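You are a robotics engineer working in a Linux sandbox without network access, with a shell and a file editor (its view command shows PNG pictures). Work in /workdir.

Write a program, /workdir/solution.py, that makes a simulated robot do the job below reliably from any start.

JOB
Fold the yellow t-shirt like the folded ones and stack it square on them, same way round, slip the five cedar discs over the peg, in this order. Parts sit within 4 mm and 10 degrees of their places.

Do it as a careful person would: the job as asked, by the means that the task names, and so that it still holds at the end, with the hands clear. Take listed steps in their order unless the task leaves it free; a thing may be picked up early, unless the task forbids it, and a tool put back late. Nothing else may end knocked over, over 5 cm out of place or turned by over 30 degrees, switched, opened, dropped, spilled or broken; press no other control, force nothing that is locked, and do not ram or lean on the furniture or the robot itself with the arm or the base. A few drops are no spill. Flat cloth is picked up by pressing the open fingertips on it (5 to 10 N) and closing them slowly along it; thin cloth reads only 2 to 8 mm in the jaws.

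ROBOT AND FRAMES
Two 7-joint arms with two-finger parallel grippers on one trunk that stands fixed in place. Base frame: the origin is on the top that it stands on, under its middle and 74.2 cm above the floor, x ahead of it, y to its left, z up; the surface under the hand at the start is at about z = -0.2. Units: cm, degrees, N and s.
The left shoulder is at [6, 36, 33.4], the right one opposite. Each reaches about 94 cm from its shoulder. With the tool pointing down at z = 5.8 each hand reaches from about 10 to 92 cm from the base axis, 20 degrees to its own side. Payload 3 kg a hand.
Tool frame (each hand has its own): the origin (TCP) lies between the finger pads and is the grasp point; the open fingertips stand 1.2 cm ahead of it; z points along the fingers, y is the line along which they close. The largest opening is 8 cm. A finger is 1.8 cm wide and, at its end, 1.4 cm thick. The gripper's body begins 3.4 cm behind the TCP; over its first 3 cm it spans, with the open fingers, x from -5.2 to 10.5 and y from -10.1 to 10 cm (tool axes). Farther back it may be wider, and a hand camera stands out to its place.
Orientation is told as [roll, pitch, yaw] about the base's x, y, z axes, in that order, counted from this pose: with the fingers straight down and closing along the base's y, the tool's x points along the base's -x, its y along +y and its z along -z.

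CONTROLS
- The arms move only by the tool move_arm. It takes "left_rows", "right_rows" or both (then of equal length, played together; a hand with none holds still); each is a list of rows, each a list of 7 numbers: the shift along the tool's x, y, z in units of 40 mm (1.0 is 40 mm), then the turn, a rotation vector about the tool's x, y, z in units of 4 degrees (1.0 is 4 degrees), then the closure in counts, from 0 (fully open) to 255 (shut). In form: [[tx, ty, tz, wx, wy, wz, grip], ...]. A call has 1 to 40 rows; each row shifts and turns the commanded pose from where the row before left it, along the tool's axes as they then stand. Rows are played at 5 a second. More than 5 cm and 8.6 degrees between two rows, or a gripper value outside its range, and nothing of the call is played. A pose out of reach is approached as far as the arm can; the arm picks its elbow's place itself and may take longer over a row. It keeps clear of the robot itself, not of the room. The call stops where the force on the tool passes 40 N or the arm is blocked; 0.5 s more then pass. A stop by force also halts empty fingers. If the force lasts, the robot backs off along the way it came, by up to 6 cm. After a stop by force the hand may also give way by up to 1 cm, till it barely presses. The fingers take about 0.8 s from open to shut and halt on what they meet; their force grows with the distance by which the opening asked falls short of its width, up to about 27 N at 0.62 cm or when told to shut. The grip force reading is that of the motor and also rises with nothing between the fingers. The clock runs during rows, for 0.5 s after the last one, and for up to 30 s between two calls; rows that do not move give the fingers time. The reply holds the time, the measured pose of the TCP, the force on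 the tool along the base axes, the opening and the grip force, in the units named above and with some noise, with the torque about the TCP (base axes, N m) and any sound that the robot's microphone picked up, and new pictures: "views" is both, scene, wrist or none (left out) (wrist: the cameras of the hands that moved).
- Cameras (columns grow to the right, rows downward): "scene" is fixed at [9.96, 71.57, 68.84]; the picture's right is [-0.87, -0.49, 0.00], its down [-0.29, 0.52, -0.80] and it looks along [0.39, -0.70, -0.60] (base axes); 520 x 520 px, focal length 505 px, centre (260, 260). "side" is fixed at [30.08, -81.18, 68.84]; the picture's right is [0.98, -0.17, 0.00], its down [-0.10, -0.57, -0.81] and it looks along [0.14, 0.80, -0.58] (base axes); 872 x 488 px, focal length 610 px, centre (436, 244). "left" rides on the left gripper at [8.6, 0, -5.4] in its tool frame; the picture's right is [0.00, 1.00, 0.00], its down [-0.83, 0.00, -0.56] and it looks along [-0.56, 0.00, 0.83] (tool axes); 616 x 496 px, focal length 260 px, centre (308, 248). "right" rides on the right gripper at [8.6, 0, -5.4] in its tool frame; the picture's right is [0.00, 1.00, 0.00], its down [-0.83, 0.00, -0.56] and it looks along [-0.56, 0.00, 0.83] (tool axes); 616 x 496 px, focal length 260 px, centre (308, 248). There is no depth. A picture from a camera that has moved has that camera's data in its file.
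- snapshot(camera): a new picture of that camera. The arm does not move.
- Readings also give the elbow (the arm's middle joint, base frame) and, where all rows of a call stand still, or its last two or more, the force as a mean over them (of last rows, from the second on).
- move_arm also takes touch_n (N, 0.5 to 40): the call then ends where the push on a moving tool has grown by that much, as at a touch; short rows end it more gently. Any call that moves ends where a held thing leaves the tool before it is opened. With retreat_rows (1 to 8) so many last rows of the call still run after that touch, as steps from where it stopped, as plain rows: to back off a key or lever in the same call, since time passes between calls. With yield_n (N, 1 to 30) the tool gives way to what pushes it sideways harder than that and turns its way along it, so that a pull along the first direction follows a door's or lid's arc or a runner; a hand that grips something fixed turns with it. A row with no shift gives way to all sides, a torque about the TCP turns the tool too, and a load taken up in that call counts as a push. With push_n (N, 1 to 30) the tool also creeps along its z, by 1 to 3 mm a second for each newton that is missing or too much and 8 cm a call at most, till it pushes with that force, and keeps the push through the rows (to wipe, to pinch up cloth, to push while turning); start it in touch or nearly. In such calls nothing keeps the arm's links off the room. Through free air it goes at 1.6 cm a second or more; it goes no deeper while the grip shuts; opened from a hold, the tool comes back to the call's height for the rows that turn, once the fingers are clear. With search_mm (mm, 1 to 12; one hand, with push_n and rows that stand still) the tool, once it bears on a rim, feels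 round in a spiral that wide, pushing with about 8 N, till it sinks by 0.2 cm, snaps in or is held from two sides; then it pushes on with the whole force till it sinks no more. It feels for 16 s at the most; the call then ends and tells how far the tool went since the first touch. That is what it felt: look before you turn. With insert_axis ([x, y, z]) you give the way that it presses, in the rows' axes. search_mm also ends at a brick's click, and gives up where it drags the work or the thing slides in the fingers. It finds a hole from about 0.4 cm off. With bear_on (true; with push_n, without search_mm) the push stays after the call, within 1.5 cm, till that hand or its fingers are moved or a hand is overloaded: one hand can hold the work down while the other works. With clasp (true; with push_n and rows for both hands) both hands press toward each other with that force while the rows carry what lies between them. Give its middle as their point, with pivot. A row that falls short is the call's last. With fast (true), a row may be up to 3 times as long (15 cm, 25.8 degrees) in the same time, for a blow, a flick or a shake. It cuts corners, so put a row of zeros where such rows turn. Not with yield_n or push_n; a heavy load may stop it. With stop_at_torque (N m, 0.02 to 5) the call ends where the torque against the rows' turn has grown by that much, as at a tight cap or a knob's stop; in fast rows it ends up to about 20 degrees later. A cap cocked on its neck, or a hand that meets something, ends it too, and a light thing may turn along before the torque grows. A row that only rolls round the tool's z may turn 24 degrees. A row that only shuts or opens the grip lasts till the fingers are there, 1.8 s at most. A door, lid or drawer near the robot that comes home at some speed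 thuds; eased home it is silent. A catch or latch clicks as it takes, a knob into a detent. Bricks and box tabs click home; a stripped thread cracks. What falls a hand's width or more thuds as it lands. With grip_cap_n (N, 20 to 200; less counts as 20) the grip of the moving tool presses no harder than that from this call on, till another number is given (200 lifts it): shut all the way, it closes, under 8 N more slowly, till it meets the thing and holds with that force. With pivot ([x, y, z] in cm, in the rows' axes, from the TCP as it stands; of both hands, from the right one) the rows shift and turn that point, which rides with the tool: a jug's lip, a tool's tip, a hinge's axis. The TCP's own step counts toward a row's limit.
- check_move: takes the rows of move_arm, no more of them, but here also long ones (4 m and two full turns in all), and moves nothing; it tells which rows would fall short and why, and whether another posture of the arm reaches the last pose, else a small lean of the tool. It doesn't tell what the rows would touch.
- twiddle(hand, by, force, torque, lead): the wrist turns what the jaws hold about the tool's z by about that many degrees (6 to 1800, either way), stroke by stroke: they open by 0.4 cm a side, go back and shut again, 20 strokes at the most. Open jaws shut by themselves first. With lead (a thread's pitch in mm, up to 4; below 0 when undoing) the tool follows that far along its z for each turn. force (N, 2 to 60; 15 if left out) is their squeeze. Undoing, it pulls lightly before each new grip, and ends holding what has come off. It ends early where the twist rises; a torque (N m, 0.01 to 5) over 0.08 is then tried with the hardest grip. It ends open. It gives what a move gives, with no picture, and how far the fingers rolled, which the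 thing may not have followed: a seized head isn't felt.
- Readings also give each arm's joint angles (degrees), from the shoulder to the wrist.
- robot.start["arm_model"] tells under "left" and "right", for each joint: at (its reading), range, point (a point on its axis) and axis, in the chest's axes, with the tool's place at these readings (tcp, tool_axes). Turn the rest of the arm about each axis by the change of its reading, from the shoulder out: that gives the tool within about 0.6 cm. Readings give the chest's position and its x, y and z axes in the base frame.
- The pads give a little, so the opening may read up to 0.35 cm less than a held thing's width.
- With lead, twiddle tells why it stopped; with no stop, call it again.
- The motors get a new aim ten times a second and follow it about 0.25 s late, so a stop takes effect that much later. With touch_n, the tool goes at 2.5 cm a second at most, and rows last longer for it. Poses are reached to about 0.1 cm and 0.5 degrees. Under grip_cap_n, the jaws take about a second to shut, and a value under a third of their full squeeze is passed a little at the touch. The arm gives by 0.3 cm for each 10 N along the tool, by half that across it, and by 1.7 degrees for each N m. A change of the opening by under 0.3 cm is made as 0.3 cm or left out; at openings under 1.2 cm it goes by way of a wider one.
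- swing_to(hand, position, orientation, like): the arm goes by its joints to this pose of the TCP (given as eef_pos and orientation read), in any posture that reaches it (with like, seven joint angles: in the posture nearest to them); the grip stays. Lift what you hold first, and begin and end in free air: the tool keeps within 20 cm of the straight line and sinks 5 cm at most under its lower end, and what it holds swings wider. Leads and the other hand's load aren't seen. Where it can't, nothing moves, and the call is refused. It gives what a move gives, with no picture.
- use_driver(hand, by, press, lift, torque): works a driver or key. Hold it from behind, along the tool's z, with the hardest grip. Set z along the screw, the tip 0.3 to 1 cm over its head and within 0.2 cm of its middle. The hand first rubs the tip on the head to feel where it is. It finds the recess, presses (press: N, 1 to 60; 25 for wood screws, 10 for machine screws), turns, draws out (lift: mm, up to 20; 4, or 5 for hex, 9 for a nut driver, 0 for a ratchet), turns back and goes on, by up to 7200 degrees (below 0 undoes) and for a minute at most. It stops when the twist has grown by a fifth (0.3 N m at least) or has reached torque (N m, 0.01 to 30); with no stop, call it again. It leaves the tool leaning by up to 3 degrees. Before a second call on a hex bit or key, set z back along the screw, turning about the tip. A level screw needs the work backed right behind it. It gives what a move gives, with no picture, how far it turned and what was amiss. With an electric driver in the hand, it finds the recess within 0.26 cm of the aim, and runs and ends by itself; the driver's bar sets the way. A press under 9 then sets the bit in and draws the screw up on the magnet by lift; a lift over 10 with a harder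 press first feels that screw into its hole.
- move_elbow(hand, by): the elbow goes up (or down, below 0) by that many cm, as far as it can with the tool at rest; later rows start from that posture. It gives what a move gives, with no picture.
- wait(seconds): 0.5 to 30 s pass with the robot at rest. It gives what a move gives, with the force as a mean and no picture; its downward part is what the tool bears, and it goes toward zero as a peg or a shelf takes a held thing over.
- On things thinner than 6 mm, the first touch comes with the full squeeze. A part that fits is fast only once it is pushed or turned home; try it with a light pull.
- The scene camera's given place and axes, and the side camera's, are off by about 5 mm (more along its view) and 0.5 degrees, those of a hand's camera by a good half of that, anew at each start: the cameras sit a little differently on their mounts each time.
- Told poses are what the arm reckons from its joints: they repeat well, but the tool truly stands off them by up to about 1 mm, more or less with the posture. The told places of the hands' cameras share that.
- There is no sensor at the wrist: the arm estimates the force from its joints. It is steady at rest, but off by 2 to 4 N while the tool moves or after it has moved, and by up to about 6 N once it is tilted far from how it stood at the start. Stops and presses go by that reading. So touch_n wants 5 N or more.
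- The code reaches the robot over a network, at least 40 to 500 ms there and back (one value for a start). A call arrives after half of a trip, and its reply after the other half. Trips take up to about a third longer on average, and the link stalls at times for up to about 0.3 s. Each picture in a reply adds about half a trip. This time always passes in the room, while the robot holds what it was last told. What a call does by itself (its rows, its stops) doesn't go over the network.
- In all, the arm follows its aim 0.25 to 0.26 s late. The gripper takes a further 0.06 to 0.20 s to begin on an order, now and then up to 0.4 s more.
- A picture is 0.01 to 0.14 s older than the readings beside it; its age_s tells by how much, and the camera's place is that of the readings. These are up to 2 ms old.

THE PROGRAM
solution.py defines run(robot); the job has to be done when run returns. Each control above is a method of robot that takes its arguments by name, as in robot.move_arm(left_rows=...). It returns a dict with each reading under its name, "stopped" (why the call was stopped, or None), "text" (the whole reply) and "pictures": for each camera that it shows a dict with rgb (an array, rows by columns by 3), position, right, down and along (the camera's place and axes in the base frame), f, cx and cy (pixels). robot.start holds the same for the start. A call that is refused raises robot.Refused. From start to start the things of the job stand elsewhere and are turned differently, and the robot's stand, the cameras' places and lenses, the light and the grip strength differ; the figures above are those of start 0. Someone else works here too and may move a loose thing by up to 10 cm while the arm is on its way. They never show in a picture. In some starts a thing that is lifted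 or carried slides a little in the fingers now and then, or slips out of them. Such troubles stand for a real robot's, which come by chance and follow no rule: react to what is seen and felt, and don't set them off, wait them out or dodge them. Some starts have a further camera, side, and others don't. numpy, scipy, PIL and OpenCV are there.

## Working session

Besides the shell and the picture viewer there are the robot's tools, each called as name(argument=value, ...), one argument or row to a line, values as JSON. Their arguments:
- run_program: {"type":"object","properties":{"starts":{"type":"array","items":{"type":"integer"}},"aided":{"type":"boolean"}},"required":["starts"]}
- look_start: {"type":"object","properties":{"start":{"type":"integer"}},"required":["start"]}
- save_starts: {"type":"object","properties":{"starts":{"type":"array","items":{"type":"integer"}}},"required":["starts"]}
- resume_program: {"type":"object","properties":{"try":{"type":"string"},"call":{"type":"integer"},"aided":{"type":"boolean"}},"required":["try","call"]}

Start 0 reads:
time: 0.0
left_eef_pos: [59.12, 22.07, 30.68]
left_orientation: [0.0, 0.0, 0.0]
left_ft_force: [0.0, 0.0, 0.0]
left_wrist_torque: [0.0, 0.0, 0.0]
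left_finger_gap: 8.0
left_finger_force: 0.2
left_joint angles: [9.1, 1.7, 5.7, 120.4, -0.2, 58.0, 14.8]
left_elbow: [14.91, 33.8, 64.8]
right_eef_pos: [67.23, -17.07, 33.0]
right_orientation: [0.0, 0.0, -0.1]
right_ft_force: [0.0, 0.0, 0.0]
right_wrist_torque: [0.0, 0.0, 0.0]
right_finger_gap: 8.0
right_finger_force: 0.1
right_joint angles: [13.8, 16.3, 3.8, 97.2, -1.2, 66.6, 18.0]
right_elbow: [22.21, -31.49, 61.4]
chest position: [0.02, -0.0, 33.4]
chest axes: [[1.0, -0.0002, 0.0], [0.0002, 1.0, 0.0], [0.0, 0.0, 1.0]]
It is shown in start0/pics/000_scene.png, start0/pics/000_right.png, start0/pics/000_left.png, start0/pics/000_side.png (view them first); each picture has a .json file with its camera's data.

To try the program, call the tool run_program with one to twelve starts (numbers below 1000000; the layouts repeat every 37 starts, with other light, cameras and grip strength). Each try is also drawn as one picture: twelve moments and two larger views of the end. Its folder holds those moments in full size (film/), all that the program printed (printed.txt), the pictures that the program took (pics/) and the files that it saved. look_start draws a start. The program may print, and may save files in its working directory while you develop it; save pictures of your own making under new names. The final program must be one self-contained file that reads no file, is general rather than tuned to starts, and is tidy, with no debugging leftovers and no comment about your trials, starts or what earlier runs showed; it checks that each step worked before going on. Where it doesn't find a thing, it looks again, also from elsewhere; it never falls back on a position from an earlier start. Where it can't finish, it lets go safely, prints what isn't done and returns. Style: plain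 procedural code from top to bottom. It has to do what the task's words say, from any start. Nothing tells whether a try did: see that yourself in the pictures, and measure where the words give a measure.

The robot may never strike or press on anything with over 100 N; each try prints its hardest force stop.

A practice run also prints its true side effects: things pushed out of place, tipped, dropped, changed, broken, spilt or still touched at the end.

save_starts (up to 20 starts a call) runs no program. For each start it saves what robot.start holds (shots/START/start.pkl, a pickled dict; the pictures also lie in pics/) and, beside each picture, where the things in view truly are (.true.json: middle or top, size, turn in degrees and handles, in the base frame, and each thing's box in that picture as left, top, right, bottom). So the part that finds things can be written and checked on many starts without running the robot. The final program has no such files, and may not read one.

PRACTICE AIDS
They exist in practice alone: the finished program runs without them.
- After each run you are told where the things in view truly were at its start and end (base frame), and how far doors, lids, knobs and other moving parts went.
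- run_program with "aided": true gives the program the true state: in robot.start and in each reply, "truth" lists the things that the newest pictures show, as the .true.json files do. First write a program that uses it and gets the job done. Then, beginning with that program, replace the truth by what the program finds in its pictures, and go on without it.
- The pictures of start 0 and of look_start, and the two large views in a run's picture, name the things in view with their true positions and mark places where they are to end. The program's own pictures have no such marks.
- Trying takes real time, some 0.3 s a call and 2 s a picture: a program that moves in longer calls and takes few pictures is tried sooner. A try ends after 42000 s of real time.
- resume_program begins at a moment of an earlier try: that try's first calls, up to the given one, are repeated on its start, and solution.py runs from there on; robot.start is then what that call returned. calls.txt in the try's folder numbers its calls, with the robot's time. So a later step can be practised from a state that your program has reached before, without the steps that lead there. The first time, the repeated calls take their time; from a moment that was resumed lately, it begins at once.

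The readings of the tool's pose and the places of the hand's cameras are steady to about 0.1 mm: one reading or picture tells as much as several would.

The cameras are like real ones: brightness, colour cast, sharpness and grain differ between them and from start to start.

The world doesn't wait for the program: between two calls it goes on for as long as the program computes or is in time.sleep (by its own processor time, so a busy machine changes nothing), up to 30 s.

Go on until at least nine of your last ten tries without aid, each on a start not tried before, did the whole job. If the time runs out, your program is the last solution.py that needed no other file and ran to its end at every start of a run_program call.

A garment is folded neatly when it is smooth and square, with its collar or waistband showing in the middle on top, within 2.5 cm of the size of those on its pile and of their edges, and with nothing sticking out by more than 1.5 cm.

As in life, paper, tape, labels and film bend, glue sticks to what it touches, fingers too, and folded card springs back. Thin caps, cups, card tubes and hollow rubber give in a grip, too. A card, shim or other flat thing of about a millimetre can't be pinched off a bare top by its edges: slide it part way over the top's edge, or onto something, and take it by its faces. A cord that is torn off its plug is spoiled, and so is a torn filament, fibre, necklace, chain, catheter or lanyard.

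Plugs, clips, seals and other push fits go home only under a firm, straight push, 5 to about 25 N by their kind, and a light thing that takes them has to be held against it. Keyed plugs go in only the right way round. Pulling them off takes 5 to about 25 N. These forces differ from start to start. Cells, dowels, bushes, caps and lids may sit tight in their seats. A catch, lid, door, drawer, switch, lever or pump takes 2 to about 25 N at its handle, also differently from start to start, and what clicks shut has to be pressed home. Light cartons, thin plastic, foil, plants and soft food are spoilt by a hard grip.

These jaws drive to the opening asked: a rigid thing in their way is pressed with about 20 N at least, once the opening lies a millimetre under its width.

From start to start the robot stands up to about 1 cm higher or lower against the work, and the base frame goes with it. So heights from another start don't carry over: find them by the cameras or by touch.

```bash
cd /workdir; ls -laR . | head -50; cat start0/pics/*.json; nproc; free -g; python3 -c "import cv2, scipy, numpy; print(cv2.__version__, scipy.__version__, numpy.__version__)"; python3 --version; pip list 2>/dev/null
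```

```text
.:
total 16
drwxr-xr-x  4 agent agent 4096 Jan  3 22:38 .
drwxr-xr-x 22 root  root  4096 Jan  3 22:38 ..
drwxr-xr-x  2 agent agent 4096 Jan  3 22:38 pics
drwxr-xr-x  3 agent agent 4096 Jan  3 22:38 start0

./pics:
total 8
drwxr-xr-x 2 agent agent 4096 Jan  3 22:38 .
drwxr-xr-x 4 agent agent 4096 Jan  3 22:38 ..

./start0:
total 12
drwxr-xr-x 3 agent agent 4096 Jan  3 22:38 .
drwxr-xr-x 4 agent agent 4096 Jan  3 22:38 ..
drwxr-xr-x 2 agent agent 4096 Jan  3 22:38 pics

./start0/pics:
total 1820
drwxr-xr-x 2 agent agent   4096 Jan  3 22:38 .
drwxr-xr-x 3 agent agent   4096 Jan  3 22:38 ..
-rw-r--r-- 1 agent agent    191 Jan  1  1970 000_left.json
-rw-r--r-- 1 agent agent 379745 Jan  1  1970 000_left.png
-rw-r--r-- 1 agent agent    191 Jan  1  1970 000_right.json
-rw-r--r-- 1 agent agent 439903 Jan  1  1970 000_right.png
-rw-r--r-- 1 agent agent    194 Jan  1  1970 000_scene.json
-rw-r--r-- 1 agent agent 429568 Jan  1  1970 000_scene.png
-rw-r--r-- 1 agent agent    193 Jan  1  1970 000_side.json
-rw-r--r-- 1 agent agent 584118 Jan  1  1970 000_side.png
{"position": [50.57, 21.99, 36.2], "right": [-0.0001, 1.0, -0.0011], "down": [0.8273, 0.0008, 0.5617], "along": [0.5617, -0.0009, -0.8273], "f": 260.1, "cx": 308.0, "cy": 248.0, "age_s": 0.1}{"position": [58.46, -17.1, 38.37], "right": [0.0006, 1.0, -0.0018], "down": [0.8272, 0.0005, 0.562], "along": [0.562, -0.0019, -0.8272], "f": 260.1, "cx": 308.0, "cy": 248.0, "age_s": 0.112}{"position": [9.96, 71.57, 68.84], "right": [-0.8736, -0.4866, 0.0], "down": [-0.2908, 0.522, -0.8019], "along": [0.3902, -0.7005, -0.5975], "f": 505.1, "cx": 260.0, "cy": 260.0, "age_s": 0.112}{"position": [30.08, -81.18, 68.84], "right": [0.9849, -0.173, 0.0], "down": [-0.1005, -0.5722, -0.814], "along": [0.1408, 0.8017, -0.5809], "f":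 610.2, "cx": 436.0, "cy": 244.0, "age_s": 0.12}2
               total        used        free      shared  buff/cache   available
Mem:               3           0           3           0           0           3
Swap:              0           0           0
4.12.0 1.16.1 2.3.5
Python 3.13.15
```

View /workdir/start0/pics/000_scene.png

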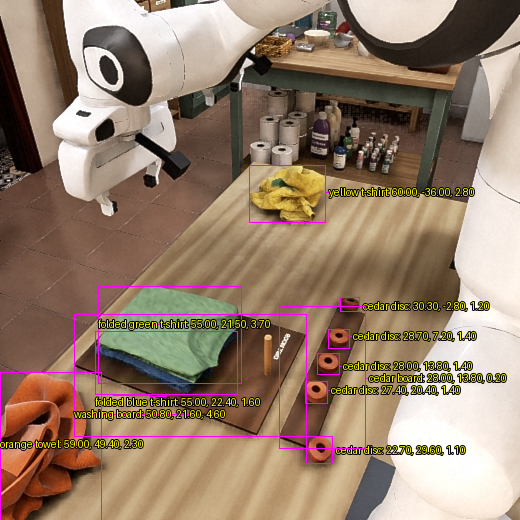

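View /workdir/start0/pics/000_side.png

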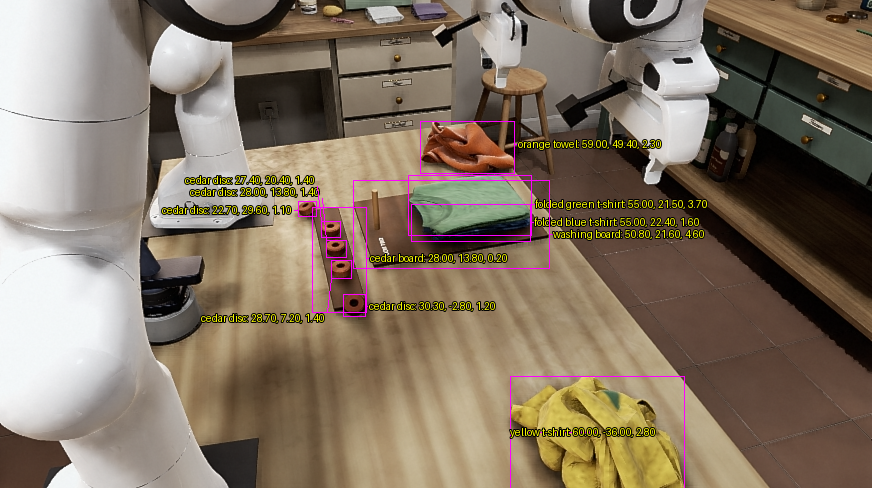

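View /workdir/start0/pics/000_left.png

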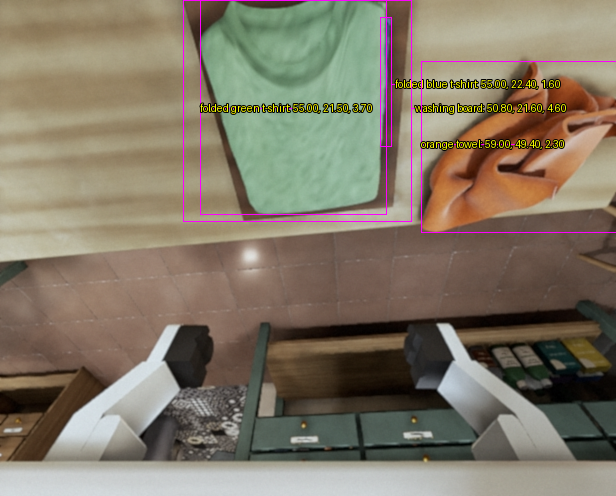

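View /workdir/start0/pics/000_right.png

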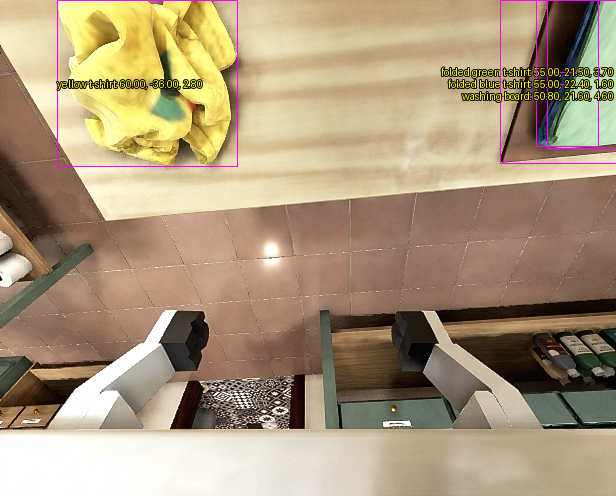

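save_starts(
  starts=[0,1,2,3,4,5,6,7,8,9,10,11,12,13,14,15,16,17,18,19],
)

```text
shots/0: start.pkl, pics/000_scene.true.json, pics/000_right.true.json, pics/000_left.true.json, pics/000_side.true.json
shots/1: start.pkl, pics/000_scene.true.json, pics/000_right.true.json, pics/000_left.true.json, pics/000_side.true.json
shots/2: start.pkl, pics/000_scene.true.json, pics/000_right.true.json, pics/000_left.true.json, pics/000_side.true.json
shots/3: start.pkl, pics/000_scene.true.json, pics/000_right.true.json, pics/000_left.true.json, pics/000_side.true.json
shots/4: start.pkl, pics/000_scene.true.json, pics/000_right.true.json, pics/000_left.true.json, pics/000_side.true.json
shots/5: start.pkl, pics/000_scene.true.json, pics/000_right.true.json, pics/000_left.true.json, pics/000_side.true.json
shots/6: start.pkl, pics/000_scene.true.json, pics/000_right.true.json, pics/000_left.true.json, pics/000_side.true.json
shots/7: start.pkl, pics/000_scene.true.json, pics/000_right.true.json, pics/000_left.true.json, pics/000_side.true.json
shots/8: start.pkl, pics/000_scene.true.json, pics/000_right.true.json, pics/000_left.true.json, pics/000_side.true.json
shots/9: start.pkl, pics/000_scene.true.json, pics/000_right.true.json, pics/000_left.true.json, pics/000_side.true.json
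shots/10: start.pkl, pics/000_scene.true.json, pics/000_right.true.json, pics/000_left.true.json, pics/000_side.true.json
shots/11: start.pkl, pics/000_scene.true.json, pics/000_right.true.json, pics/000_left.true.json, pics/000_side.true.json
shots/12: start.pkl, pics/000_scene.true.json, pics/000_right.true.json, pics/000_left.true.json, pics/000_side.true.json
shots/13: start.pkl, pics/000_scene.true.json, pics/000_right.true.json, pics/000_left.true.json, pics/000_side.true.json
shots/14: start.pkl, pics/000_scene.true.json, pics/000_right.true.json, pics/000_left.true.json, pics/000_side.true.json
shots/15: start.pkl, pics/000_scene.true.json, pics/000_right.true.json, pics/000_left.true.json, pics/000_side.true.json
shots/16: start.pkl, pics/000_scene.true.json, pics/000_right.true.json, pics/000_left.true.json, pics/000_side.true.json
shots/17: start.pkl, pics/000_scene.true.json, pics/000_right.true.json, pics/000_left.true.json, pics/000_side.true.json
shots/18: start.pkl, pics/000_scene.true.json, pics/000_right.true.json, pics/000_left.true.json, pics/000_side.true.json
shots/19: start.pkl, pics/000_scene.true.json, pics/000_right.true.json, pics/000_left.true.json, pics/000_side.true.json
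```

save_starts(
  starts=[20,21,22,23,24,25,26,27,28,29,30,31,32,33,34,35,36],
)

```text
shots/20: start.pkl, pics/000_scene.true.json, pics/000_right.true.json, pics/000_left.true.json, pics/000_side.true.json
shots/21: start.pkl, pics/000_scene.true.json, pics/000_right.true.json, pics/000_left.true.json, pics/000_side.true.json
shots/22: start.pkl, pics/000_scene.true.json, pics/000_right.true.json, pics/000_left.true.json, pics/000_side.true.json
shots/23: start.pkl, pics/000_scene.true.json, pics/000_right.true.json, pics/000_left.true.json, pics/000_side.true.json
shots/24: start.pkl, pics/000_scene.true.json, pics/000_right.true.json, pics/000_left.true.json, pics/000_side.true.json
shots/25: start.pkl, pics/000_scene.true.json, pics/000_right.true.json, pics/000_left.true.json, pics/000_side.true.json
shots/26: start.pkl, pics/000_scene.true.json, pics/000_right.true.json, pics/000_left.true.json, pics/000_side.true.json
shots/27: start.pkl, pics/000_scene.true.json, pics/000_right.true.json, pics/000_left.true.json, pics/000_side.true.json
shots/28: start.pkl, pics/000_scene.true.json, pics/000_right.true.json, pics/000_left.true.json, pics/000_side.true.json
shots/29: start.pkl, pics/000_scene.true.json, pics/000_right.true.json, pics/000_left.true.json, pics/000_side.true.json
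shots/30: start.pkl, pics/000_scene.true.json, pics/000_right.true.json, pics/000_left.true.json, pics/000_side.true.json
shots/31: start.pkl, pics/000_scene.true.json, pics/000_right.true.json, pics/000_left.true.json, pics/000_side.true.json
shots/32: start.pkl, pics/000_scene.true.json, pics/000_right.true.json, pics/000_left.true.json, pics/000_side.true.json
shots/33: start.pkl, pics/000_scene.true.json, pics/000_right.true.json, pics/000_left.true.json, pics/000_side.true.json
shots/34: start.pkl, pics/000_scene.true.json, pics/000_right.true.json, pics/000_left.true.json, pics/000_side.true.json
shots/35: start.pkl, pics/000_scene.true.json, pics/000_right.true.json, pics/000_left.true.json, pics/000_side.true.json
shots/36: start.pkl, pics/000_scene.true.json, pics/000_right.true.json, pics/000_left.true.json, pics/000_side.true.json
```

```bash
cd /workdir; mkdir -p dev view; cat > dev/ov.py <<'E'
import json,pickle,glob,numpy as np,cv2
for i in range(37):
    s=pickle.load(open(f'shots/{i}/start.pkl','rb'))
    th={}
    for f in glob.glob(f'shots/{i}/pics/*.true.json'):
        for t in json.load(open(f))['things']:
            th[(t['name'],tuple(t['centre']))]=t
    print(i,list(s['pictures']),s['left_eef_pos'],s['right_eef_pos'],'scene',s['pictures']['scene']['position'],s['pictures']['scene']['f'], s['pictures']['left']['f'])
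    for k,t in sorted(th.items()):
        if t['name']=='cedar disc': continue
        print('    ',t['name'],t['centre'],t.get('size',''),t.get('yaw',''),t.get('foot_top_z',''),t.get('lies_open',''))
    print('     discs',[(t['centre'],t['tilt'],t['size'][0]) for k,t in sorted(th.items()) if t['name']=='cedar disc'])
E
python3 dev/ov.py | head -120
cat > dev/mont.py <<'E'
import pickle,numpy as np,cv2
for j in range(4):
    ims=[]
    for i in range(j*12,min(37,j*12+12)):
        s=pickle.load(open(f'shots/{i}/start.pkl','rb'))
        im=cv2.resize(s['pictures']['scene']['rgb'][:,:,::-1].copy(),(480,480))
        cv2.putText(im,str(i),(5,25),0,0.9,(0,0,255),2)
        ims.append(im)
    while len(ims)<12: ims.append(ims[0]*0)
    cv2.imwrite(f'view/m{j}.jpg',np.vstack([np.hstack(ims[k*4:k*4+4]) for k in range(3)]))
E
python3 dev/mont.py
```

```text
0 ['scene', 'right', 'left', 'side'] [59.12, 22.07, 30.68] [67.23, -17.07, 33.0] scene [ 9.96 71.57 68.84] 505.1 260.1
     cedar board [28.0, 13.8, 0.2] [32.0, 5.5, 0.8] 96.0 [-0.2, 0.6] 
     folded blue t-shirt [55.0, 22.4, 1.6] [18.9, 22.9, 2.1] 94.0 [0.3, 2.8] 
     folded green t-shirt [55.0, 21.5, 3.7] [18.9, 22.9, 2.1] 97.0 [2.7, 4.7] 
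     orange towel [59.0, 49.4, 2.3]    0.24
     washing board [50.8, 21.6, 4.6] [23.0, 35.0, 9.6] 96.0 [-0.2, 9.4] 
     yellow t-shirt [60.0, -36.0, 2.8]    0.21
     discs [([22.7, 29.6, 1.1], 18, 3.6), ([27.4, 20.4, 1.4], 0, 3.6), ([28.0, 13.8, 1.4], 0, 3.6), ([28.7, 7.2, 1.4], 0, 3.6), ([30.3, -2.8, 1.2], 21, 3.6)]
1 ['scene', 'right', 'left', 'side'] [52.87, 28.61, 28.98] [59.44, -27.09, 26.59] scene [136.85 -14.19  78.57] 584.3 260.1
     cedar board [24.0, 16.6, 0.4] [32.0, 5.5, 0.8] 79.0 [0.0, 0.8] 
     folded blue t-shirt [52.3, 17.0, 1.8] [18.9, 22.9, 2.1] 78.0 [0.5, 3.0] 
     folded green t-shirt [52.1, 16.2, 3.9] [18.9, 22.9, 2.1] 80.0 [2.8, 4.9] 
     orange towel [64.0, 41.8, 2.5]    0.24
     washing board [48.1, 17.5, 4.8] [23.0, 35.0, 9.6] 79.0 [0.0, 9.6] 
     yellow t-shirt [40.7, -39.7, 3.0]    0.22
     discs [([17.8, 1.5, 1.3], 19, 3.6), ([21.1, 8.3, 1.6], 0, 3.6), ([24.0, 16.6, 1.6], 0, 3.6), ([25.3, 23.0, 1.6], 0, 3.6), ([26.5, 29.5, 1.6], 0, 3.6)]
2 ['scene', 'right', 'left', 'side'] [53.21, 9.95, 33.5] [47.48, -31.22, 33.66] scene [ 20.04 -69.65  91.23] 595.5 260.1
     folded blue t-shirt [41.5, 14.6, 1.6] [18.9, 22.9, 2.1] 98.0 [0.3, 2.8] 
     folded green t-shirt [41.5, 13.7, 3.7] [18.9, 22.9, 2.1] 100.0 [2.7, 4.7] 
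     washing board [37.4, 13.6, 4.6] [23.0, 35.0, 9.6] 99.0 [-0.2, 9.4] 
     yellow t-shirt [53.7, -46.2, 2.8]    0.21
     discs [([11.4, 4.9, 1.2], 20, 3.6), ([13.7, 20.1, 1.4], 0, 3.6), ([14.0, 11.0, 1.4], 0, 3.6), ([14.8, -10.4, 1.4], 0, 3.6), ([16.1, -2.0, 1.4], 0, 3.6)]
3 ['scene', 'right', 'left', 'side'] [48.44, -3.01, 27.51] [44.34, -51.89, 28.01] scene [ 94.23 -92.74  98.26] 714.3 260.1
     cedar board [23.1, -0.3, 0.2] [32.0, 5.5, 0.8] 85.0 [-0.2, 0.6] 
     folded blue t-shirt [51.2, 3.0, 1.6] [18.9, 22.9, 2.1] 83.0 [0.3, 2.8] 
     folded green t-shirt [51.0, 2.2, 3.7] [18.9, 22.9, 2.1] 86.0 [2.6, 4.7] 
     orange towel [60.3, 28.8, 2.3]    0.24
     washing board [47.0, 3.1, 4.6] [23.0, 35.0, 9.6] 85.0 [-0.2, 9.4] 
     yellow t-shirt [47.7, -55.4, 2.8]    0.21
     discs [([20.5, -8.4, 1.4], 0, 3.6), ([20.6, -0.5, 1.4], 0, 3.6), ([23.4, -17.0, 1.2], 22, 3.6), ([23.4, 16.5, 1.1], 21, 3.6), ([23.7, 6.3, 1.4], 0, 3.6)]
4 ['scene', 'right', 'left', 'side'] [52.86, 20.37, 33.72] [59.59, -28.37, 36.61] scene [ 37.96 -78.68  74.18] 514.4 260.1
     cedar board [23.9, 14.3, 0.2] [32.0, 5.5, 0.8] 77.0 [-0.2, 0.6] 
     folded blue t-shirt [52.2, 13.8, 1.6] [18.9, 22.9, 2.1] 76.0 [0.3, 2.8] 
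     folded green t-shirt [51.9, 13.0, 3.7] [18.9, 22.9, 2.1] 78.0 [2.6, 4.7] 
     orange towel [64.7, 38.1, 2.3]    0.24
     washing board [48.0, 14.4, 4.6] [23.0, 35.0, 9.6] 77.0 [-0.2, 9.4] 
     yellow t-shirt [42.7, -47.7, 2.8]    0.21
     discs [([18.6, 1.9, 1.4], 0, 3.6), ([20.7, 14.5, 1.3], 26, 3.6), ([22.4, 7.8, 1.4], 0, 3.6), ([25.4, 20.7, 1.4], 0, 3.6), ([28.4, 30.7, 1.1], 18, 3.6)]
5 ['scene', 'right', 'left', 'side'] [54.67, 39.07, 25.49] [48.6, -17.52, 31.92] scene [ 34.58 -74.56  77.98] 545.3 260.1
     folded blue t-shirt [49.3, 17.9, 0.8] [18.9, 22.9, 2.1] 74.0 [-0.4, 2.1] 
     folded green t-shirt [49.0, 17.1, 3.0] [18.9, 22.9, 2.1] 77.0 [1.9, 4.0] 
     orange towel [62.4, 41.9, 1.5]    0.24
     washing board [45.1, 18.6, 3.8] [23.0, 35.0, 9.6] 76.0 [-1.0, 8.6] 
     yellow t-shirt [37.0, -42.6, 2.1]    0.21
     discs [([18.0, 2.5, 0.4], 19, 3.6), ([19.4, 12.7, 0.6], 0, 3.6), ([21.0, 19.1, 0.6], 0, 3.6), ([22.7, 25.5, 0.6], 0, 3.6), ([24.3, 31.9, 0.6], 0, 3.6)]
6 ['scene', 'right', 'left', 'side'] [51.61, -8.22, 30.11] [32.21, -49.21, 30.29] scene [ 58.45 -67.79  88.96] 477.0 260.1
     folded blue t-shirt [40.9, 0.8, 1.4] [18.9, 22.9, 2.1] 85.0 [0.1, 2.6] 
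     folded green t-shirt [40.7, 0.0, 3.5] [18.9, 22.9, 2.1] 87.0 [2.4, 4.5] 
     orange towel [49.5, 26.8, 2.1]    0.24
     washing board [36.7, 0.8, 4.4] [23.0, 35.0, 9.6] 86.0 [-0.4, 9.2] 
     yellow t-shirt [35.0, -57.4, 2.6]    0.22
     discs [([11.7, -15.9, 1.2], 0, 3.6), ([12.2, -9.3, 1.2], 0, 3.6), ([12.7, -2.7, 1.2], 0, 3.6), ([13.2, 3.9, 1.2], 0, 3.6), ([13.6, 10.5, 1.2], 0, 3.6)]
7 ['scene', 'right', 'left', 'side'] [55.54, 42.0, 26.68] [58.11, -11.77, 26.51] scene [141.16  -5.7   82.99] 549.7 260.1
     folded blue t-shirt [52.4, 25.4, 1.7] [18.9, 22.9, 2.1] 86.0 [0.5, 3.0] 
     folded green t-shirt [52.3, 24.5, 3.8] [18.9, 22.9, 2.1] 88.0 [2.8, 4.9] 
     orange towel [60.6, 51.5, 2.4]    0.24
     washing board [48.3, 25.2, 4.7] [23.0, 35.0, 9.6] 87.0 [-0.1, 9.5] 
     yellow t-shirt [51.5, -28.5, 3.0]    0.22
     discs [([24.1, 9.0, 1.5], 0, 3.6), ([24.1, 14.4, 1.5], 0, 3.6), ([24.9, 19.6, 1.5], 0, 3.6), ([24.9, 27.6, 1.5], 0, 3.6), ([26.9, 33.3, 1.5], 0, 3.6)]
8 ['scene', 'right', 'left', 'side'] [60.75, 27.13, 34.33] [60.88, -27.09, 34.44] scene [126.92 -46.69 150.66] 714.3 260.1
     folded blue t-shirt [50.3, 18.5, 0.9] [18.9, 22.9, 2.1] 91.0 [-0.3, 2.1] 
     folded green t-shirt [50.3, 17.7, 3.0] [18.9, 22.9, 2.1] 93.0 [2.0, 4.1] 
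     orange towel [56.2, 45.3, 1.6]    0.24
     washing board [46.2, 18.1, 3.9] [23.0, 35.0, 9.6] 92.0 [-0.9, 8.7] 
     yellow t-shirt [48.5, -39.3, 2.2]    0.22
     discs [([21.9, -2.9, 0.7], 0, 3.6), ([22.4, 24.9, 0.7], 0, 3.6), ([22.7, 18.3, 0.7], 0, 3.6), ([22.9, 11.8, 0.7], 0, 3.6), ([23.1, 5.2, 0.7], 0, 3.6)]
9 ['scene', 'right', 'left', 'side'] [64.0, -1.65, 30.93] [40.7, -53.83, 36.95] scene [ 77.93 -36.27  94.82] 534.0 260.1
     folded blue t-shirt [39.2, -1.7, 1.6] [18.9, 22.9, 2.1] 83.0 [0.4, 2.9] 
     folded green t-shirt [39.0, -2.6, 3.7] [18.9, 22.9, 2.1] 85.0 [2.7, 4.8] 
     orange towel [48.5, 24.0, 2.3]    0.24
     washing board [35.0, -1.7, 4.6] [23.0, 35.0, 9.6] 84.0 [-0.2, 9.4] 
     yellow t-shirt [36.7, -63.5, 2.9]    0.21
     discs [([6.8, -15.6, 1.2], 21, 3.6), ([9.3, 12.1, 1.2], 20, 3.6), ([11.4, -2.9, 1.4], 0, 3.6), ([12.0, -9.1, 1.4], 0, 3.6), ([13.8, -15.9, 1.2], 20, 3.6)]
10 ['scene', 'right', 'left', 'side'] [57.5, 23.15, 32.55] [45.28, -26.01, 35.1] scene [ 17.52 -82.75  74.25] 511.0 260.1
     folded blue t-shirt [53.7, 16.0, 1.0] [18.9, 22.9, 2.1] 85.0 [-0.2, 2.3] 
     folded green t-shirt [53.6, 15.2, 3.2] [18.9, 22.9, 2.1] 88.0 [2.1, 4.2] 
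     orange towel [61.9, 42.1, 1.7]    0.24
     washing board [49.5, 15.9, 4.0] [23.0, 35.0, 9.6] 87.0 [-0.8, 8.8] 
     yellow t-shirt [52.9, -46.4, 2.3]    0.22
     discs [([22.2, 11.6, 0.6], 21, 3.6), ([22.4, -5.3, 0.5], 17, 3.6), ([24.6, 0.9, 0.8], 0, 3.6), ([28.0, 18.5, 0.8], 0, 3.6), ([28.0, 28.4, 0.6], 20, 3.6)]
11 ['scene', 'right', 'left', 'side'] [62.5, 28.43, 33.05] [57.96, -25.48, 26.12] scene [ 48.5  -82.85  64.84] 629.9 260.1
     folded blue t-shirt [42.8, 23.6, 1.0] [18.9, 22.9, 2.1] 98.0 [-0.2, 2.3] 
     folded green t-shirt [42.9, 22.8, 3.1] [18.9, 22.9, 2.1] 101.0 [2.1, 4.2] 
     orange towel [44.9, 50.9, 1.7]    0.24
     washing board [38.8, 22.6, 4.0] [23.0, 35.0, 9.6] 100.0 [-0.8, 8.8] 
     yellow t-shirt [52.2, -36.6, 2.3]    0.21
     discs [([14.3, 26.2, 0.8], 0, 3.6), ([15.4, 19.7, 0.8], 0, 3.6), ([16.6, 13.2, 0.8], 0, 3.6), ([17.7, 6.6, 0.8], 0, 3.6), ([18.4, -3.3, 0.7], 24, 3.6)]
12 ['scene', 'right', 'left', 'side'] [59.67, 13.73, 34.31] [49.39, -30.84, 36.5] scene [ 17.74 -76.03  82.32] 601.0 260.1
     folded blue t-shirt [43.2, 16.1, 1.8] [18.9, 22.9, 2.1] 93.0 [0.6, 3.0] 
     folded green t-shirt [43.1, 15.3, 3.9] [18.9, 22.9, 2.1] 96.0 [2.9, 5.0] 
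     orange towel [47.8, 43.1, 2.5]    0.24
     washing board [39.0, 15.4, 4.8] [23.0, 35.0, 9.6] 95.0 [0.0, 9.6] 
     yellow t-shirt [47.8, -36.9, 3.1]    0.22
     discs [([11.2, 20.6, 1.3], 17, 3.6), ([13.2, 14.0, 1.6], 0, 3.6), ([14.2, 8.0, 1.6], 0, 3.6), ([16.6, 1.5, 1.6], 0, 3.6), ([17.1, -5.1, 1.6], 0, 3.6)]
13 ['scene', 'right', 'left', 'side'] [61.0, 12.41, 28.94] [54.09, -38.83, 36.06] scene [ 26.06 -86.7   75.42] 635.6 260.1
     folded blue t-shirt [37.8, 13.8, 1.4] [18.9, 22.9, 2.1] 92.0 [0.1, 2.6] 
     folded green t-shirt [37.8, 13.0, 3.5] [18.9, 22.9, 2.1] 94.0 [2.4, 4.5] 
     orange towel [43.1, 40.7, 2.0]    0.24
     washing board [33.7, 13.3, 4.4] [23.0, 35.0, 9.6] 93.0 [-0.4, 9.2] 
     yellow t-shirt [37.9, -43.0, 2.6]    0.21
     discs [([7.9, 6.9, 1.2], 0, 3.6), ([7.9, 19.8, 1.2], 0, 3.6), ([10.2, 13.1, 1.2], 0, 3.6), ([10.9, -0.1, 1.2], 0, 3.6), ([14.6, -7.1, 1.0], 22, 3.6)]
14 ['scene', 'right', 'left', 'side'] [52.46, -8.95, 34.58] [44.08, -45.99, 28.34] scene [33.21 51.58 71.97] 577.4 260.1
     folded blue t-shirt [39.7, -5.4, 1.3] [18.9, 22.9, 2.1] 74.0 [0.1, 2.6] 
     folded green t-shirt [39.4, -6.2, 3.4] [18.9, 22.9, 2.1] 77.0 [2.4, 4.5] 
     orange towel [52.7, 18.6, 2.0]    0.24
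     washing board [35.5, -4.7, 4.3] [23.0, 35.0, 9.6] 76.0 [-0.5, 9.1] 
     yellow t-shirt [23.5, -66.8, 2.6]    0.21
     discs [([6.8, -15.3, 1.1], 0, 3.6), ([8.1, -9.3, 1.1], 0, 3.6), ([11.4, -4.3, 1.1], 0, 3.6), ([12.7, 7.8, 1.1], 0, 3.6), ([13.0, 2.1, 1.1], 0, 3.6)]
15 ['scene', 'right', 'left', 'side'] [67.81, 2.46, 29.9] [41.11, -36.03, 36.03] scene [102.03 -33.47  65.18] 405.7 260.1
     folded blue t-shirt [51.6, 5.8, 1.6] [18.9, 22.9, 2.1] 74.0 [0.3, 2.8] 
     folded green t-shirt [51.3, 5.0, 3.7] [18.9, 22.9, 2.1] 77.0 [2.6, 4.7] 
     orange towel [64.6, 29.8, 2.2]    0.24
     washing board [47.5, 6.4, 4.6] [23.0, 35.0, 9.6] 76.0 [-0.2, 9.4] 
     yellow t-shirt [40.1, -46.9, 2.8]    0.22
     discs [([16.4, -8.0, 1.1], 20, 3.6), ([18.4, 0.4, 1.2], 25, 3.6), ([23.3, 6.9, 1.4], 0, 3.6), ([25.0, 13.3, 1.4], 0, 3.6), ([26.6, 19.7, 1.4], 0, 3.6)]
16 ['scene', 'right', 'left', 'side'] [48.08, -6.72, 36.63] [46.43, -50.75, 33.74] scene [83.16 25.61 69.45] 400.3 260.1
     folded blue t-shirt [47.5, 0.3, 1.3] [18.9, 22.9, 2.1] 86.0 [0.1, 2.6] 
     folded green t-shirt [47.4, -0.5, 3.4] [18.9, 22.9, 2.1] 88.0 [2.4, 4.5] 
     washing board [43.3, 0.2, 4.3] [23.0, 35.0, 9.6] 87.0 [-0.5, 9.1] 
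     yellow t-shirt [43.3, -61.6, 2.6]    0.22
```

View /workdir/view/m0.jpg

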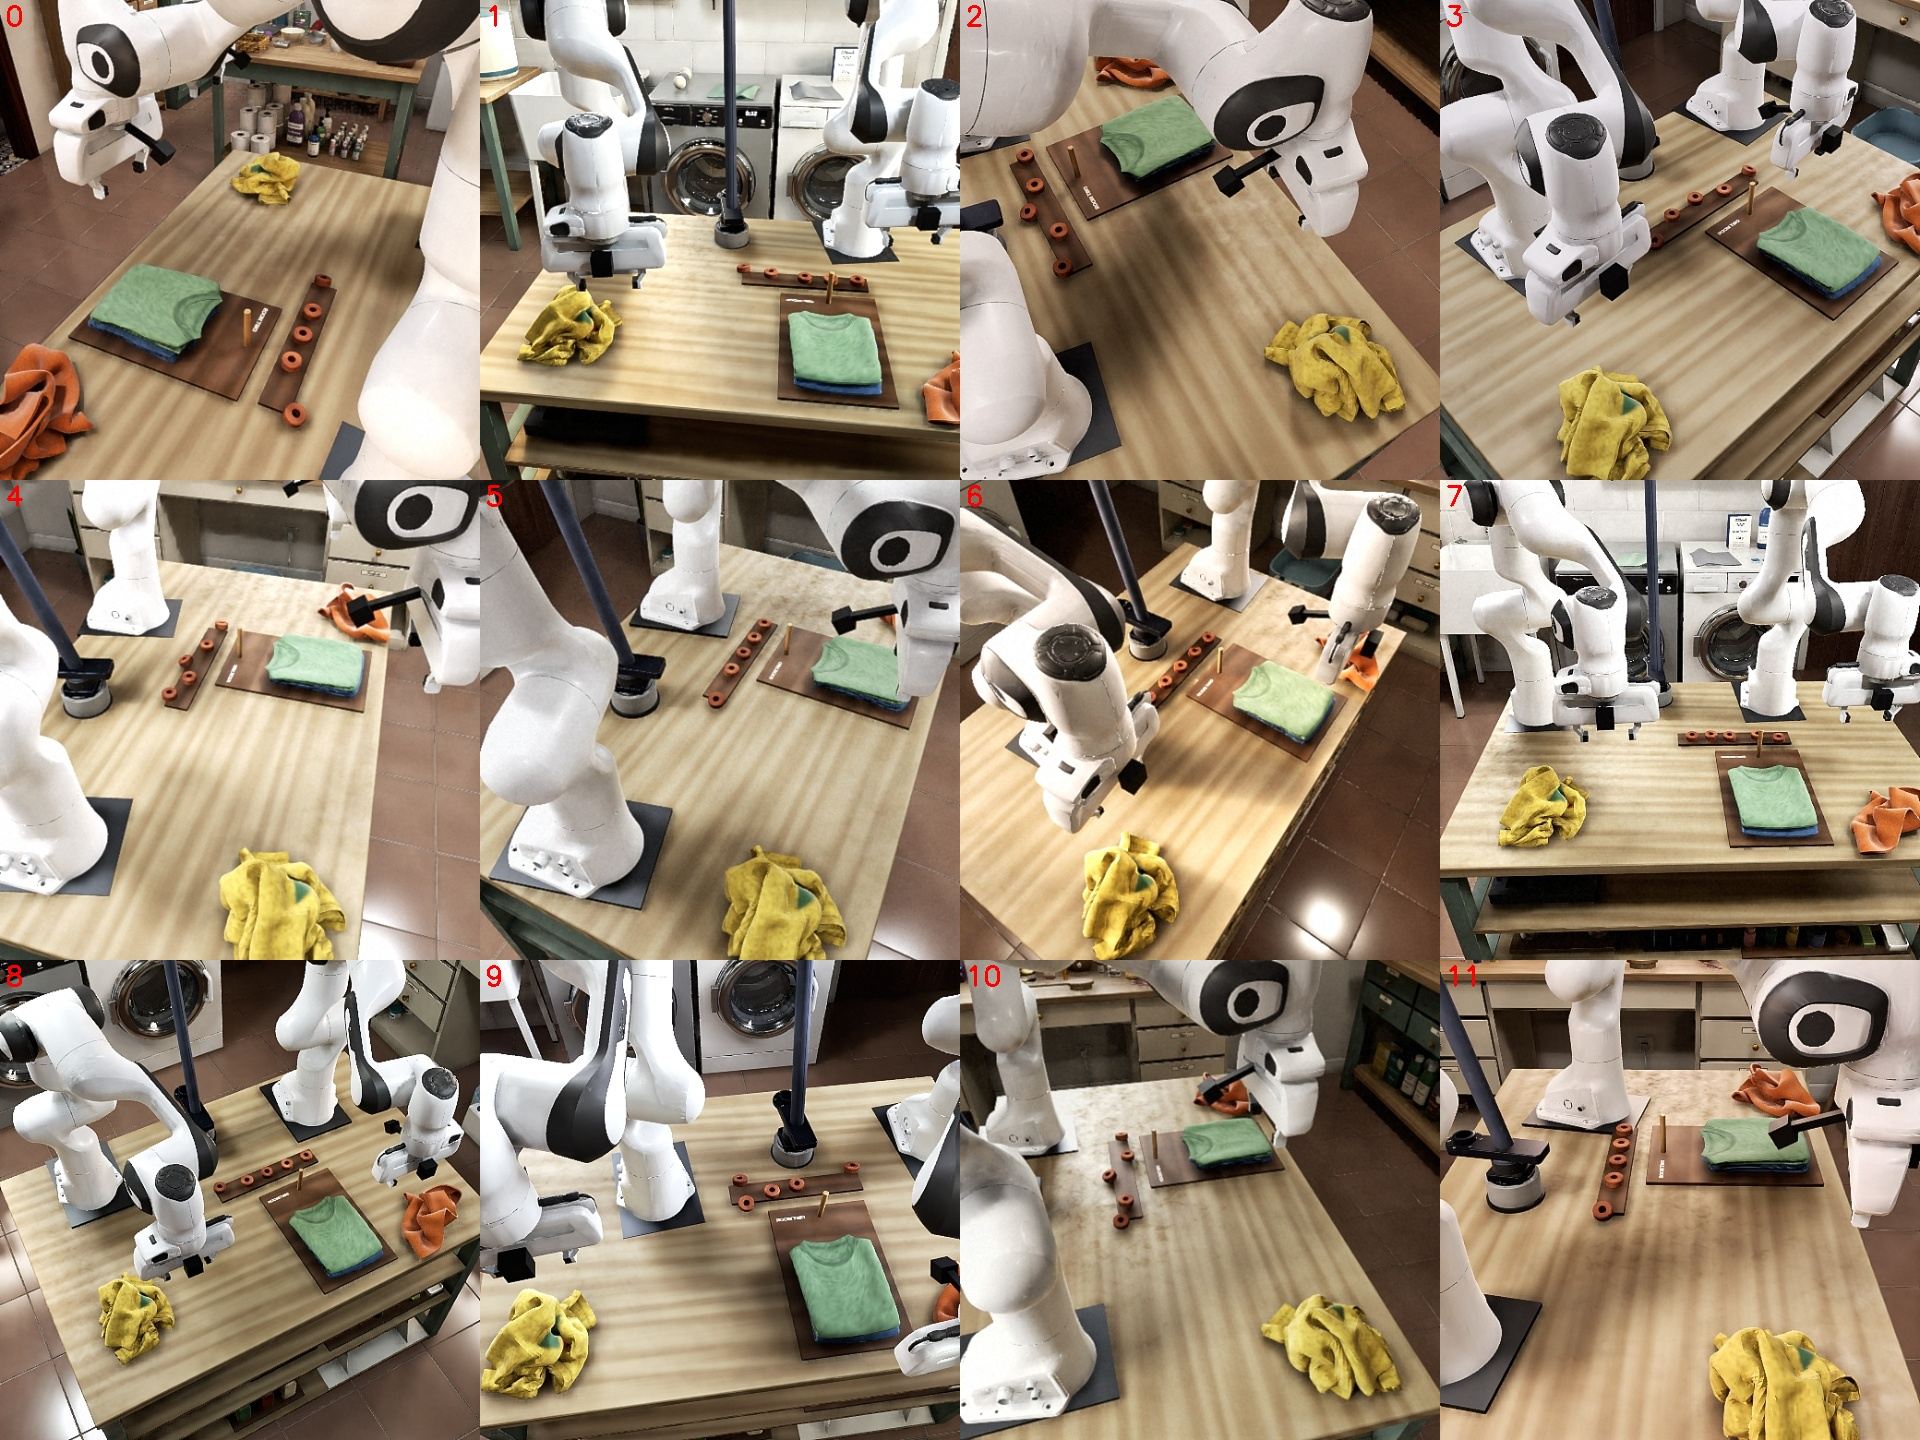

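```bash
cd /workdir; cat > dev/ov2.py <<'E'
import json,pickle,glob,numpy as np,cv2
np.set_printoptions(precision=1,suppress=True,linewidth=200)
for i in range(37):
    s=pickle.load(open(f'shots/{i}/start.pkl','rb'))
    th={}
    for f in glob.glob(f'shots/{i}/pics/*.true.json'):
        for t in json.load(open(f))['things']:
            th[t['name']]=t
    b=th['washing board']; a=np.radians(b['yaw']-90); R=np.array([[np.cos(a),np.sin(a)],[-np.sin(a),np.cos(a)]])
    o=np.array(b['centre'][:2])
    y=th['yellow t-shirt']; c=R@(np.array(y['centre'][:2])-o)
    oc=[(R@(np.array(p[:2])-o)-c) for p in y['own_corners']+[y['neck']]]
    print(i,len(s['pictures']),b['centre'][:2],b['yaw'],'base',R@(-o),'shirt',c,np.array(oc).ravel())
E
python3 dev/ov2.py
cat > dev/geo.py <<'E'
import numpy as np,cv2,json,pickle
def load(png):
    d=json.load(open(png[:-4]+'.json'))
    d={k:(np.array(v) if isinstance(v,list) else v) for k,v in d.items()}
    d['rgb']=cv2.imread(png)[:,:,::-1].copy()
    return d
def proj(p,P):
    d=np.asarray(P,float)-p['position']
    z=d@p['along']
    return np.stack([p['cx']+p['f']*(d@p['right'])/z,p['cy']+p['f']*(d@p['down'])/z],-1),z
def ortho(p,z0,x0=-20,x1=100,y0=-110,y1=80,s=5):
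    xs=x1-(np.arange(int((x1-x0)*s))+.5)/s; ys=y1-(np.arange(int((y1-y0)*s))+.5)/s
    X,Y=np.meshgrid(xs,ys,indexing='ij')
    uv,z=proj(p,np.stack([X,Y,X*0+z0],-1))
    uv[z<1]=-100
    return cv2.remap(p['rgb'],(uv[...,0]-.5).astype('f'),(uv[...,1]-.5).astype('f'),cv2.INTER_LINEAR)
E
cat > dev/t.py <<'E'
import sys; sys.path.insert(0,'dev')
from geo import *
ims=[]
for i in [8,7,3,14]:
    s=pickle.load(open(f'shots/{i}/start.pkl','rb'))
    row=[]
    for c in ['scene','side']:
        im=ortho(s['pictures'][c],0,s=4,y0=-120,y1=90,x1=90).copy()
        for x in range(-20,90,10):
            for y in range(-120,90,10):
                cv2.circle(im,((90-y)*4,(90-x)*4),3 if x==0 or y==0 else 1,(255,0,0),-1)
        row.append(im)
    ims.append(np.hstack(row))
cv2.imwrite('view/a.jpg',np.vstack(ims)[:,:,::-1])
E
python3 dev/t.py
```

```text
0 4 [50.8, 21.6] 96.0 base [-52.8 -16.2] shirt [  3.1 -58.2] [-3.3 -0.8 -0.9 -1.7  4.8 -9.2 -1.4 10.2  4.5  1.1]
1 4 [48.1, 17.5] 79.0 base [-43.9 -26.4] shirt [  3.7 -57.6] [-2.9 -1.7 -0.2 -1.9  7.3 -7.3 -4.6  9.3  4.   2.5]
2 4 [37.4, 13.6] 99.0 base [-39.1  -7.6] shirt [  6.7 -61.6] [-3.2 -0.7 -0.8 -1.7  4.7 -9.3 -1.5 10.3  4.5  1.2]
3 4 [47.0, 3.1] 85.0 base [-46.6  -7.2] shirt [  5.8 -58.2] [-3.  -1.5 -0.3 -1.8  6.7 -7.9 -3.7  9.7  4.2  2.2]
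4 4 [48.0, 14.4] 77.0 base [-43.5 -24.8] shirt [  8.8 -61.7] [-3.4 -0.4 -1.  -1.7  3.5 -9.9 -0.2 10.3  4.7  0.6]
5 4 [45.1, 18.6] 76.0 base [-39.3 -29. ] shirt [  6.9 -61.3] [-3.5 -0.1 -1.2 -1.5  3.1 -9.8  0.2 10.4  4.6  0.4]
6 4 [36.7, 0.8] 86.0 base [-36.6  -3.4] shirt [  2.4 -58.2] [-3.4 -0.3 -1.  -1.6  3.6 -9.8 -0.1 10.3  4.7  0.6]
7 4 [48.3, 25.2] 87.0 base [-46.9 -27.7] shirt [  6.  -53.5] [-2.8 -1.9 -0.2 -1.9  7.8 -6.9 -5.2  8.9  3.8  2.7]
8 4 [46.2, 18.1] 92.0 base [-46.8 -16.5] shirt [  0.3 -57.4] [-2.5 -2.2  0.1 -1.9  8.7 -5.8 -6.2  8.2  3.4  3.3]
9 4 [35.0, -1.7] 84.0 base [-35.  -2.] shirt [  8.2 -61.3] [-3.2 -1.1 -0.6 -1.8  5.8 -8.6 -2.8 10.   4.3  1.8]
10 4 [49.5, 15.9] 87.0 base [-48.6 -18.5] shirt [  6.7 -62. ] [-3.  -1.6 -0.4 -1.9  6.7 -8.  -3.8  9.6  4.1  2.1]
11 4 [38.8, 22.6] 100.0 base [-42.1 -15.5] shirt [  2.9 -60.6] [-3.4 -0.1 -1.1 -1.5  3.1 -9.9  0.3 10.4  4.7  0.4]
12 4 [39.0, 15.4] 95.0 base [-40.2 -11.9] shirt [  4.2 -52.9] [ -3.3  -0.1  -1.1  -1.5   2.9 -10.    0.5  10.3   4.7   0.3]
13 4 [33.7, 13.3] 93.0 base [-34.3 -11.5] shirt [  1.2 -56.4] [ -3.4   0.2  -1.3  -1.4   2.1 -10.2   1.3  10.2   4.7  -0.1]
14 4 [35.5, -4.7] 76.0 base [-35.6  -4. ] shirt [  3.4 -63.2] [-3.2 -1.3 -0.6 -1.9  6.3 -8.3 -3.3  9.8  4.3  1.9]
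15 4 [47.5, 6.4] 76.0 base [-44.5 -17.7] shirt [  5.7 -53.5] [-3.  -1.6 -0.3 -1.9  7.1 -7.6 -4.2  9.5  4.1  2.4]
16 4 [43.3, 0.2] 87.0 base [-43.2  -2.5] shirt [  3.2 -61.7] [-3.4 -0.4 -1.  -1.7  3.6 -9.8 -0.2 10.3  4.7  0.5]
17 4 [37.1, 1.9] 78.0 base [-35.9  -9.6] shirt [  5.7 -60.5] [-3.3 -0.7 -0.9 -1.7  4.7 -9.2 -1.4 10.2  4.6  1.2]
18 4 [49.8, 26.1] 81.0 base [-45.1 -33.6] shirt [  7.5 -51.4] [-2.9 -1.8 -0.2 -1.9  7.5 -7.1 -4.8  9.3  3.9  2.6]
19 4 [38.1, 15.2] 98.0 base [-39.8  -9.7] shirt [  4.9 -51.9] [-3.2 -0.7 -0.8 -1.7  4.6 -9.3 -1.3 10.3  4.6  1.1]
20 4 [36.8, 11.1] 100.0 base [-38.2  -4.5] shirt [  3.6 -62.1] [-3.3 -0.7 -0.8 -1.7  4.8 -9.3 -1.4 10.3  4.6  1.2]
21 4 [37.1, 10.3] 99.0 base [-38.3  -4.4] shirt [  2.3 -54.2] [-2.7 -2.1 -0.  -1.9  8.2 -6.4 -5.7  8.6  3.6  3. ]
22 4 [45.6, 5.7] 86.0 base [-45.1  -8.9] shirt [  2.4 -60.5] [-3.  -1.5 -0.4 -1.8  6.7 -8.  -3.7  9.7  4.2  2.1]
23 4 [46.7, 13.2] 100.0 base [-48.3  -4.9] shirt [  3.3 -57.9] [-3.3 -0.5 -0.9 -1.7  4.1 -9.6 -0.7 10.3  4.7  0.8]
24 4 [47.9, -7.9] 75.0 base [-48.3  -4.8] shirt [  8.4 -63.1] [-3.  -1.4 -0.4 -1.9  6.7 -7.9 -3.6  9.7  4.2  2.2]
25 4 [45.9, 18.2] 92.0 base [-46.5 -16.6] shirt [  4.6 -52.1] [-2.7 -2.1  0.  -1.9  8.3 -6.3 -5.7  8.6  3.6  3. ]
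26 4 [40.6, 14.3] 81.0 base [-37.9 -20.5] shirt [  7.8 -55. ] [ -3.4  -0.1  -1.2  -1.5   2.7 -10.1   0.6  10.3   4.6   0.2]
27 4 [47.8, 14.9] 86.0 base [-46.6 -18.2] shirt [  6.3 -55.2] [-2.9 -1.7 -0.3 -1.9  7.2 -7.5 -4.4  9.3  4.   2.4]
28 4 [40.3, -1.7] 79.0 base [-39.9  -6. ] shirt [ 10.4 -62.5] [-3.2 -1.2 -0.6 -1.8  6.  -8.5 -3.   9.9  4.3  1.9]
29 4 [52.6, 16.3] 60.0 base [-37.4 -40.4] shirt [  3.  -58.1] [-3.3 -0.9 -0.8 -1.8  4.9 -9.2 -1.7 10.2  4.5  1.2]
30 4 [45.6, 12.1] 96.0 base [-46.6  -7.3] shirt [  7.1 -60.9] [-3.3 -0.2 -1.1 -1.6  3.3 -9.9  0.2 10.3  4.7  0.4]
31 4 [49.0, 20.6] 81.0 base [-45.2 -28. ] shirt [  8.8 -53.7] [-3.3 -0.7 -0.8 -1.8  4.6 -9.3 -1.3 10.3  4.6  1.1]
32 4 [36.6, -2.9] 88.0 base [-36.7   1.6] shirt [  5.4 -57.6] [-2.7 -1.9 -0.1 -1.9  7.8 -7.  -4.9  9.1  3.9  2.6]
33 4 [51.4, 27.0] 94.0 base [-53.2 -23.3] shirt [  3.3 -53.8] [-3.2 -1.  -0.7 -1.8  5.5 -8.8 -2.3 10.2  4.4  1.6]
34 4 [45.8, 20.6] 104.0 base [-49.4  -8.9] shirt [  5.8 -54.2] [-3.2 -1.1 -0.7 -1.8  5.7 -8.7 -2.4 10.1  4.4  1.7]
35 4 [49.3, 13.1] 102.0 base [-50.9  -2.6] shirt [  7.7 -62.7] [-3.3 -0.7 -0.9 -1.8  4.8 -9.3 -1.5 10.2  4.5  1.2]
36 4 [48.9, 10.2] 89.0 base [-48.7 -11.1] shirt [  8.4 -51.9] [-3.3 -0.6 -0.9 -1.7  4.2 -9.5 -0.8 10.3  4.7  0.9]
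```

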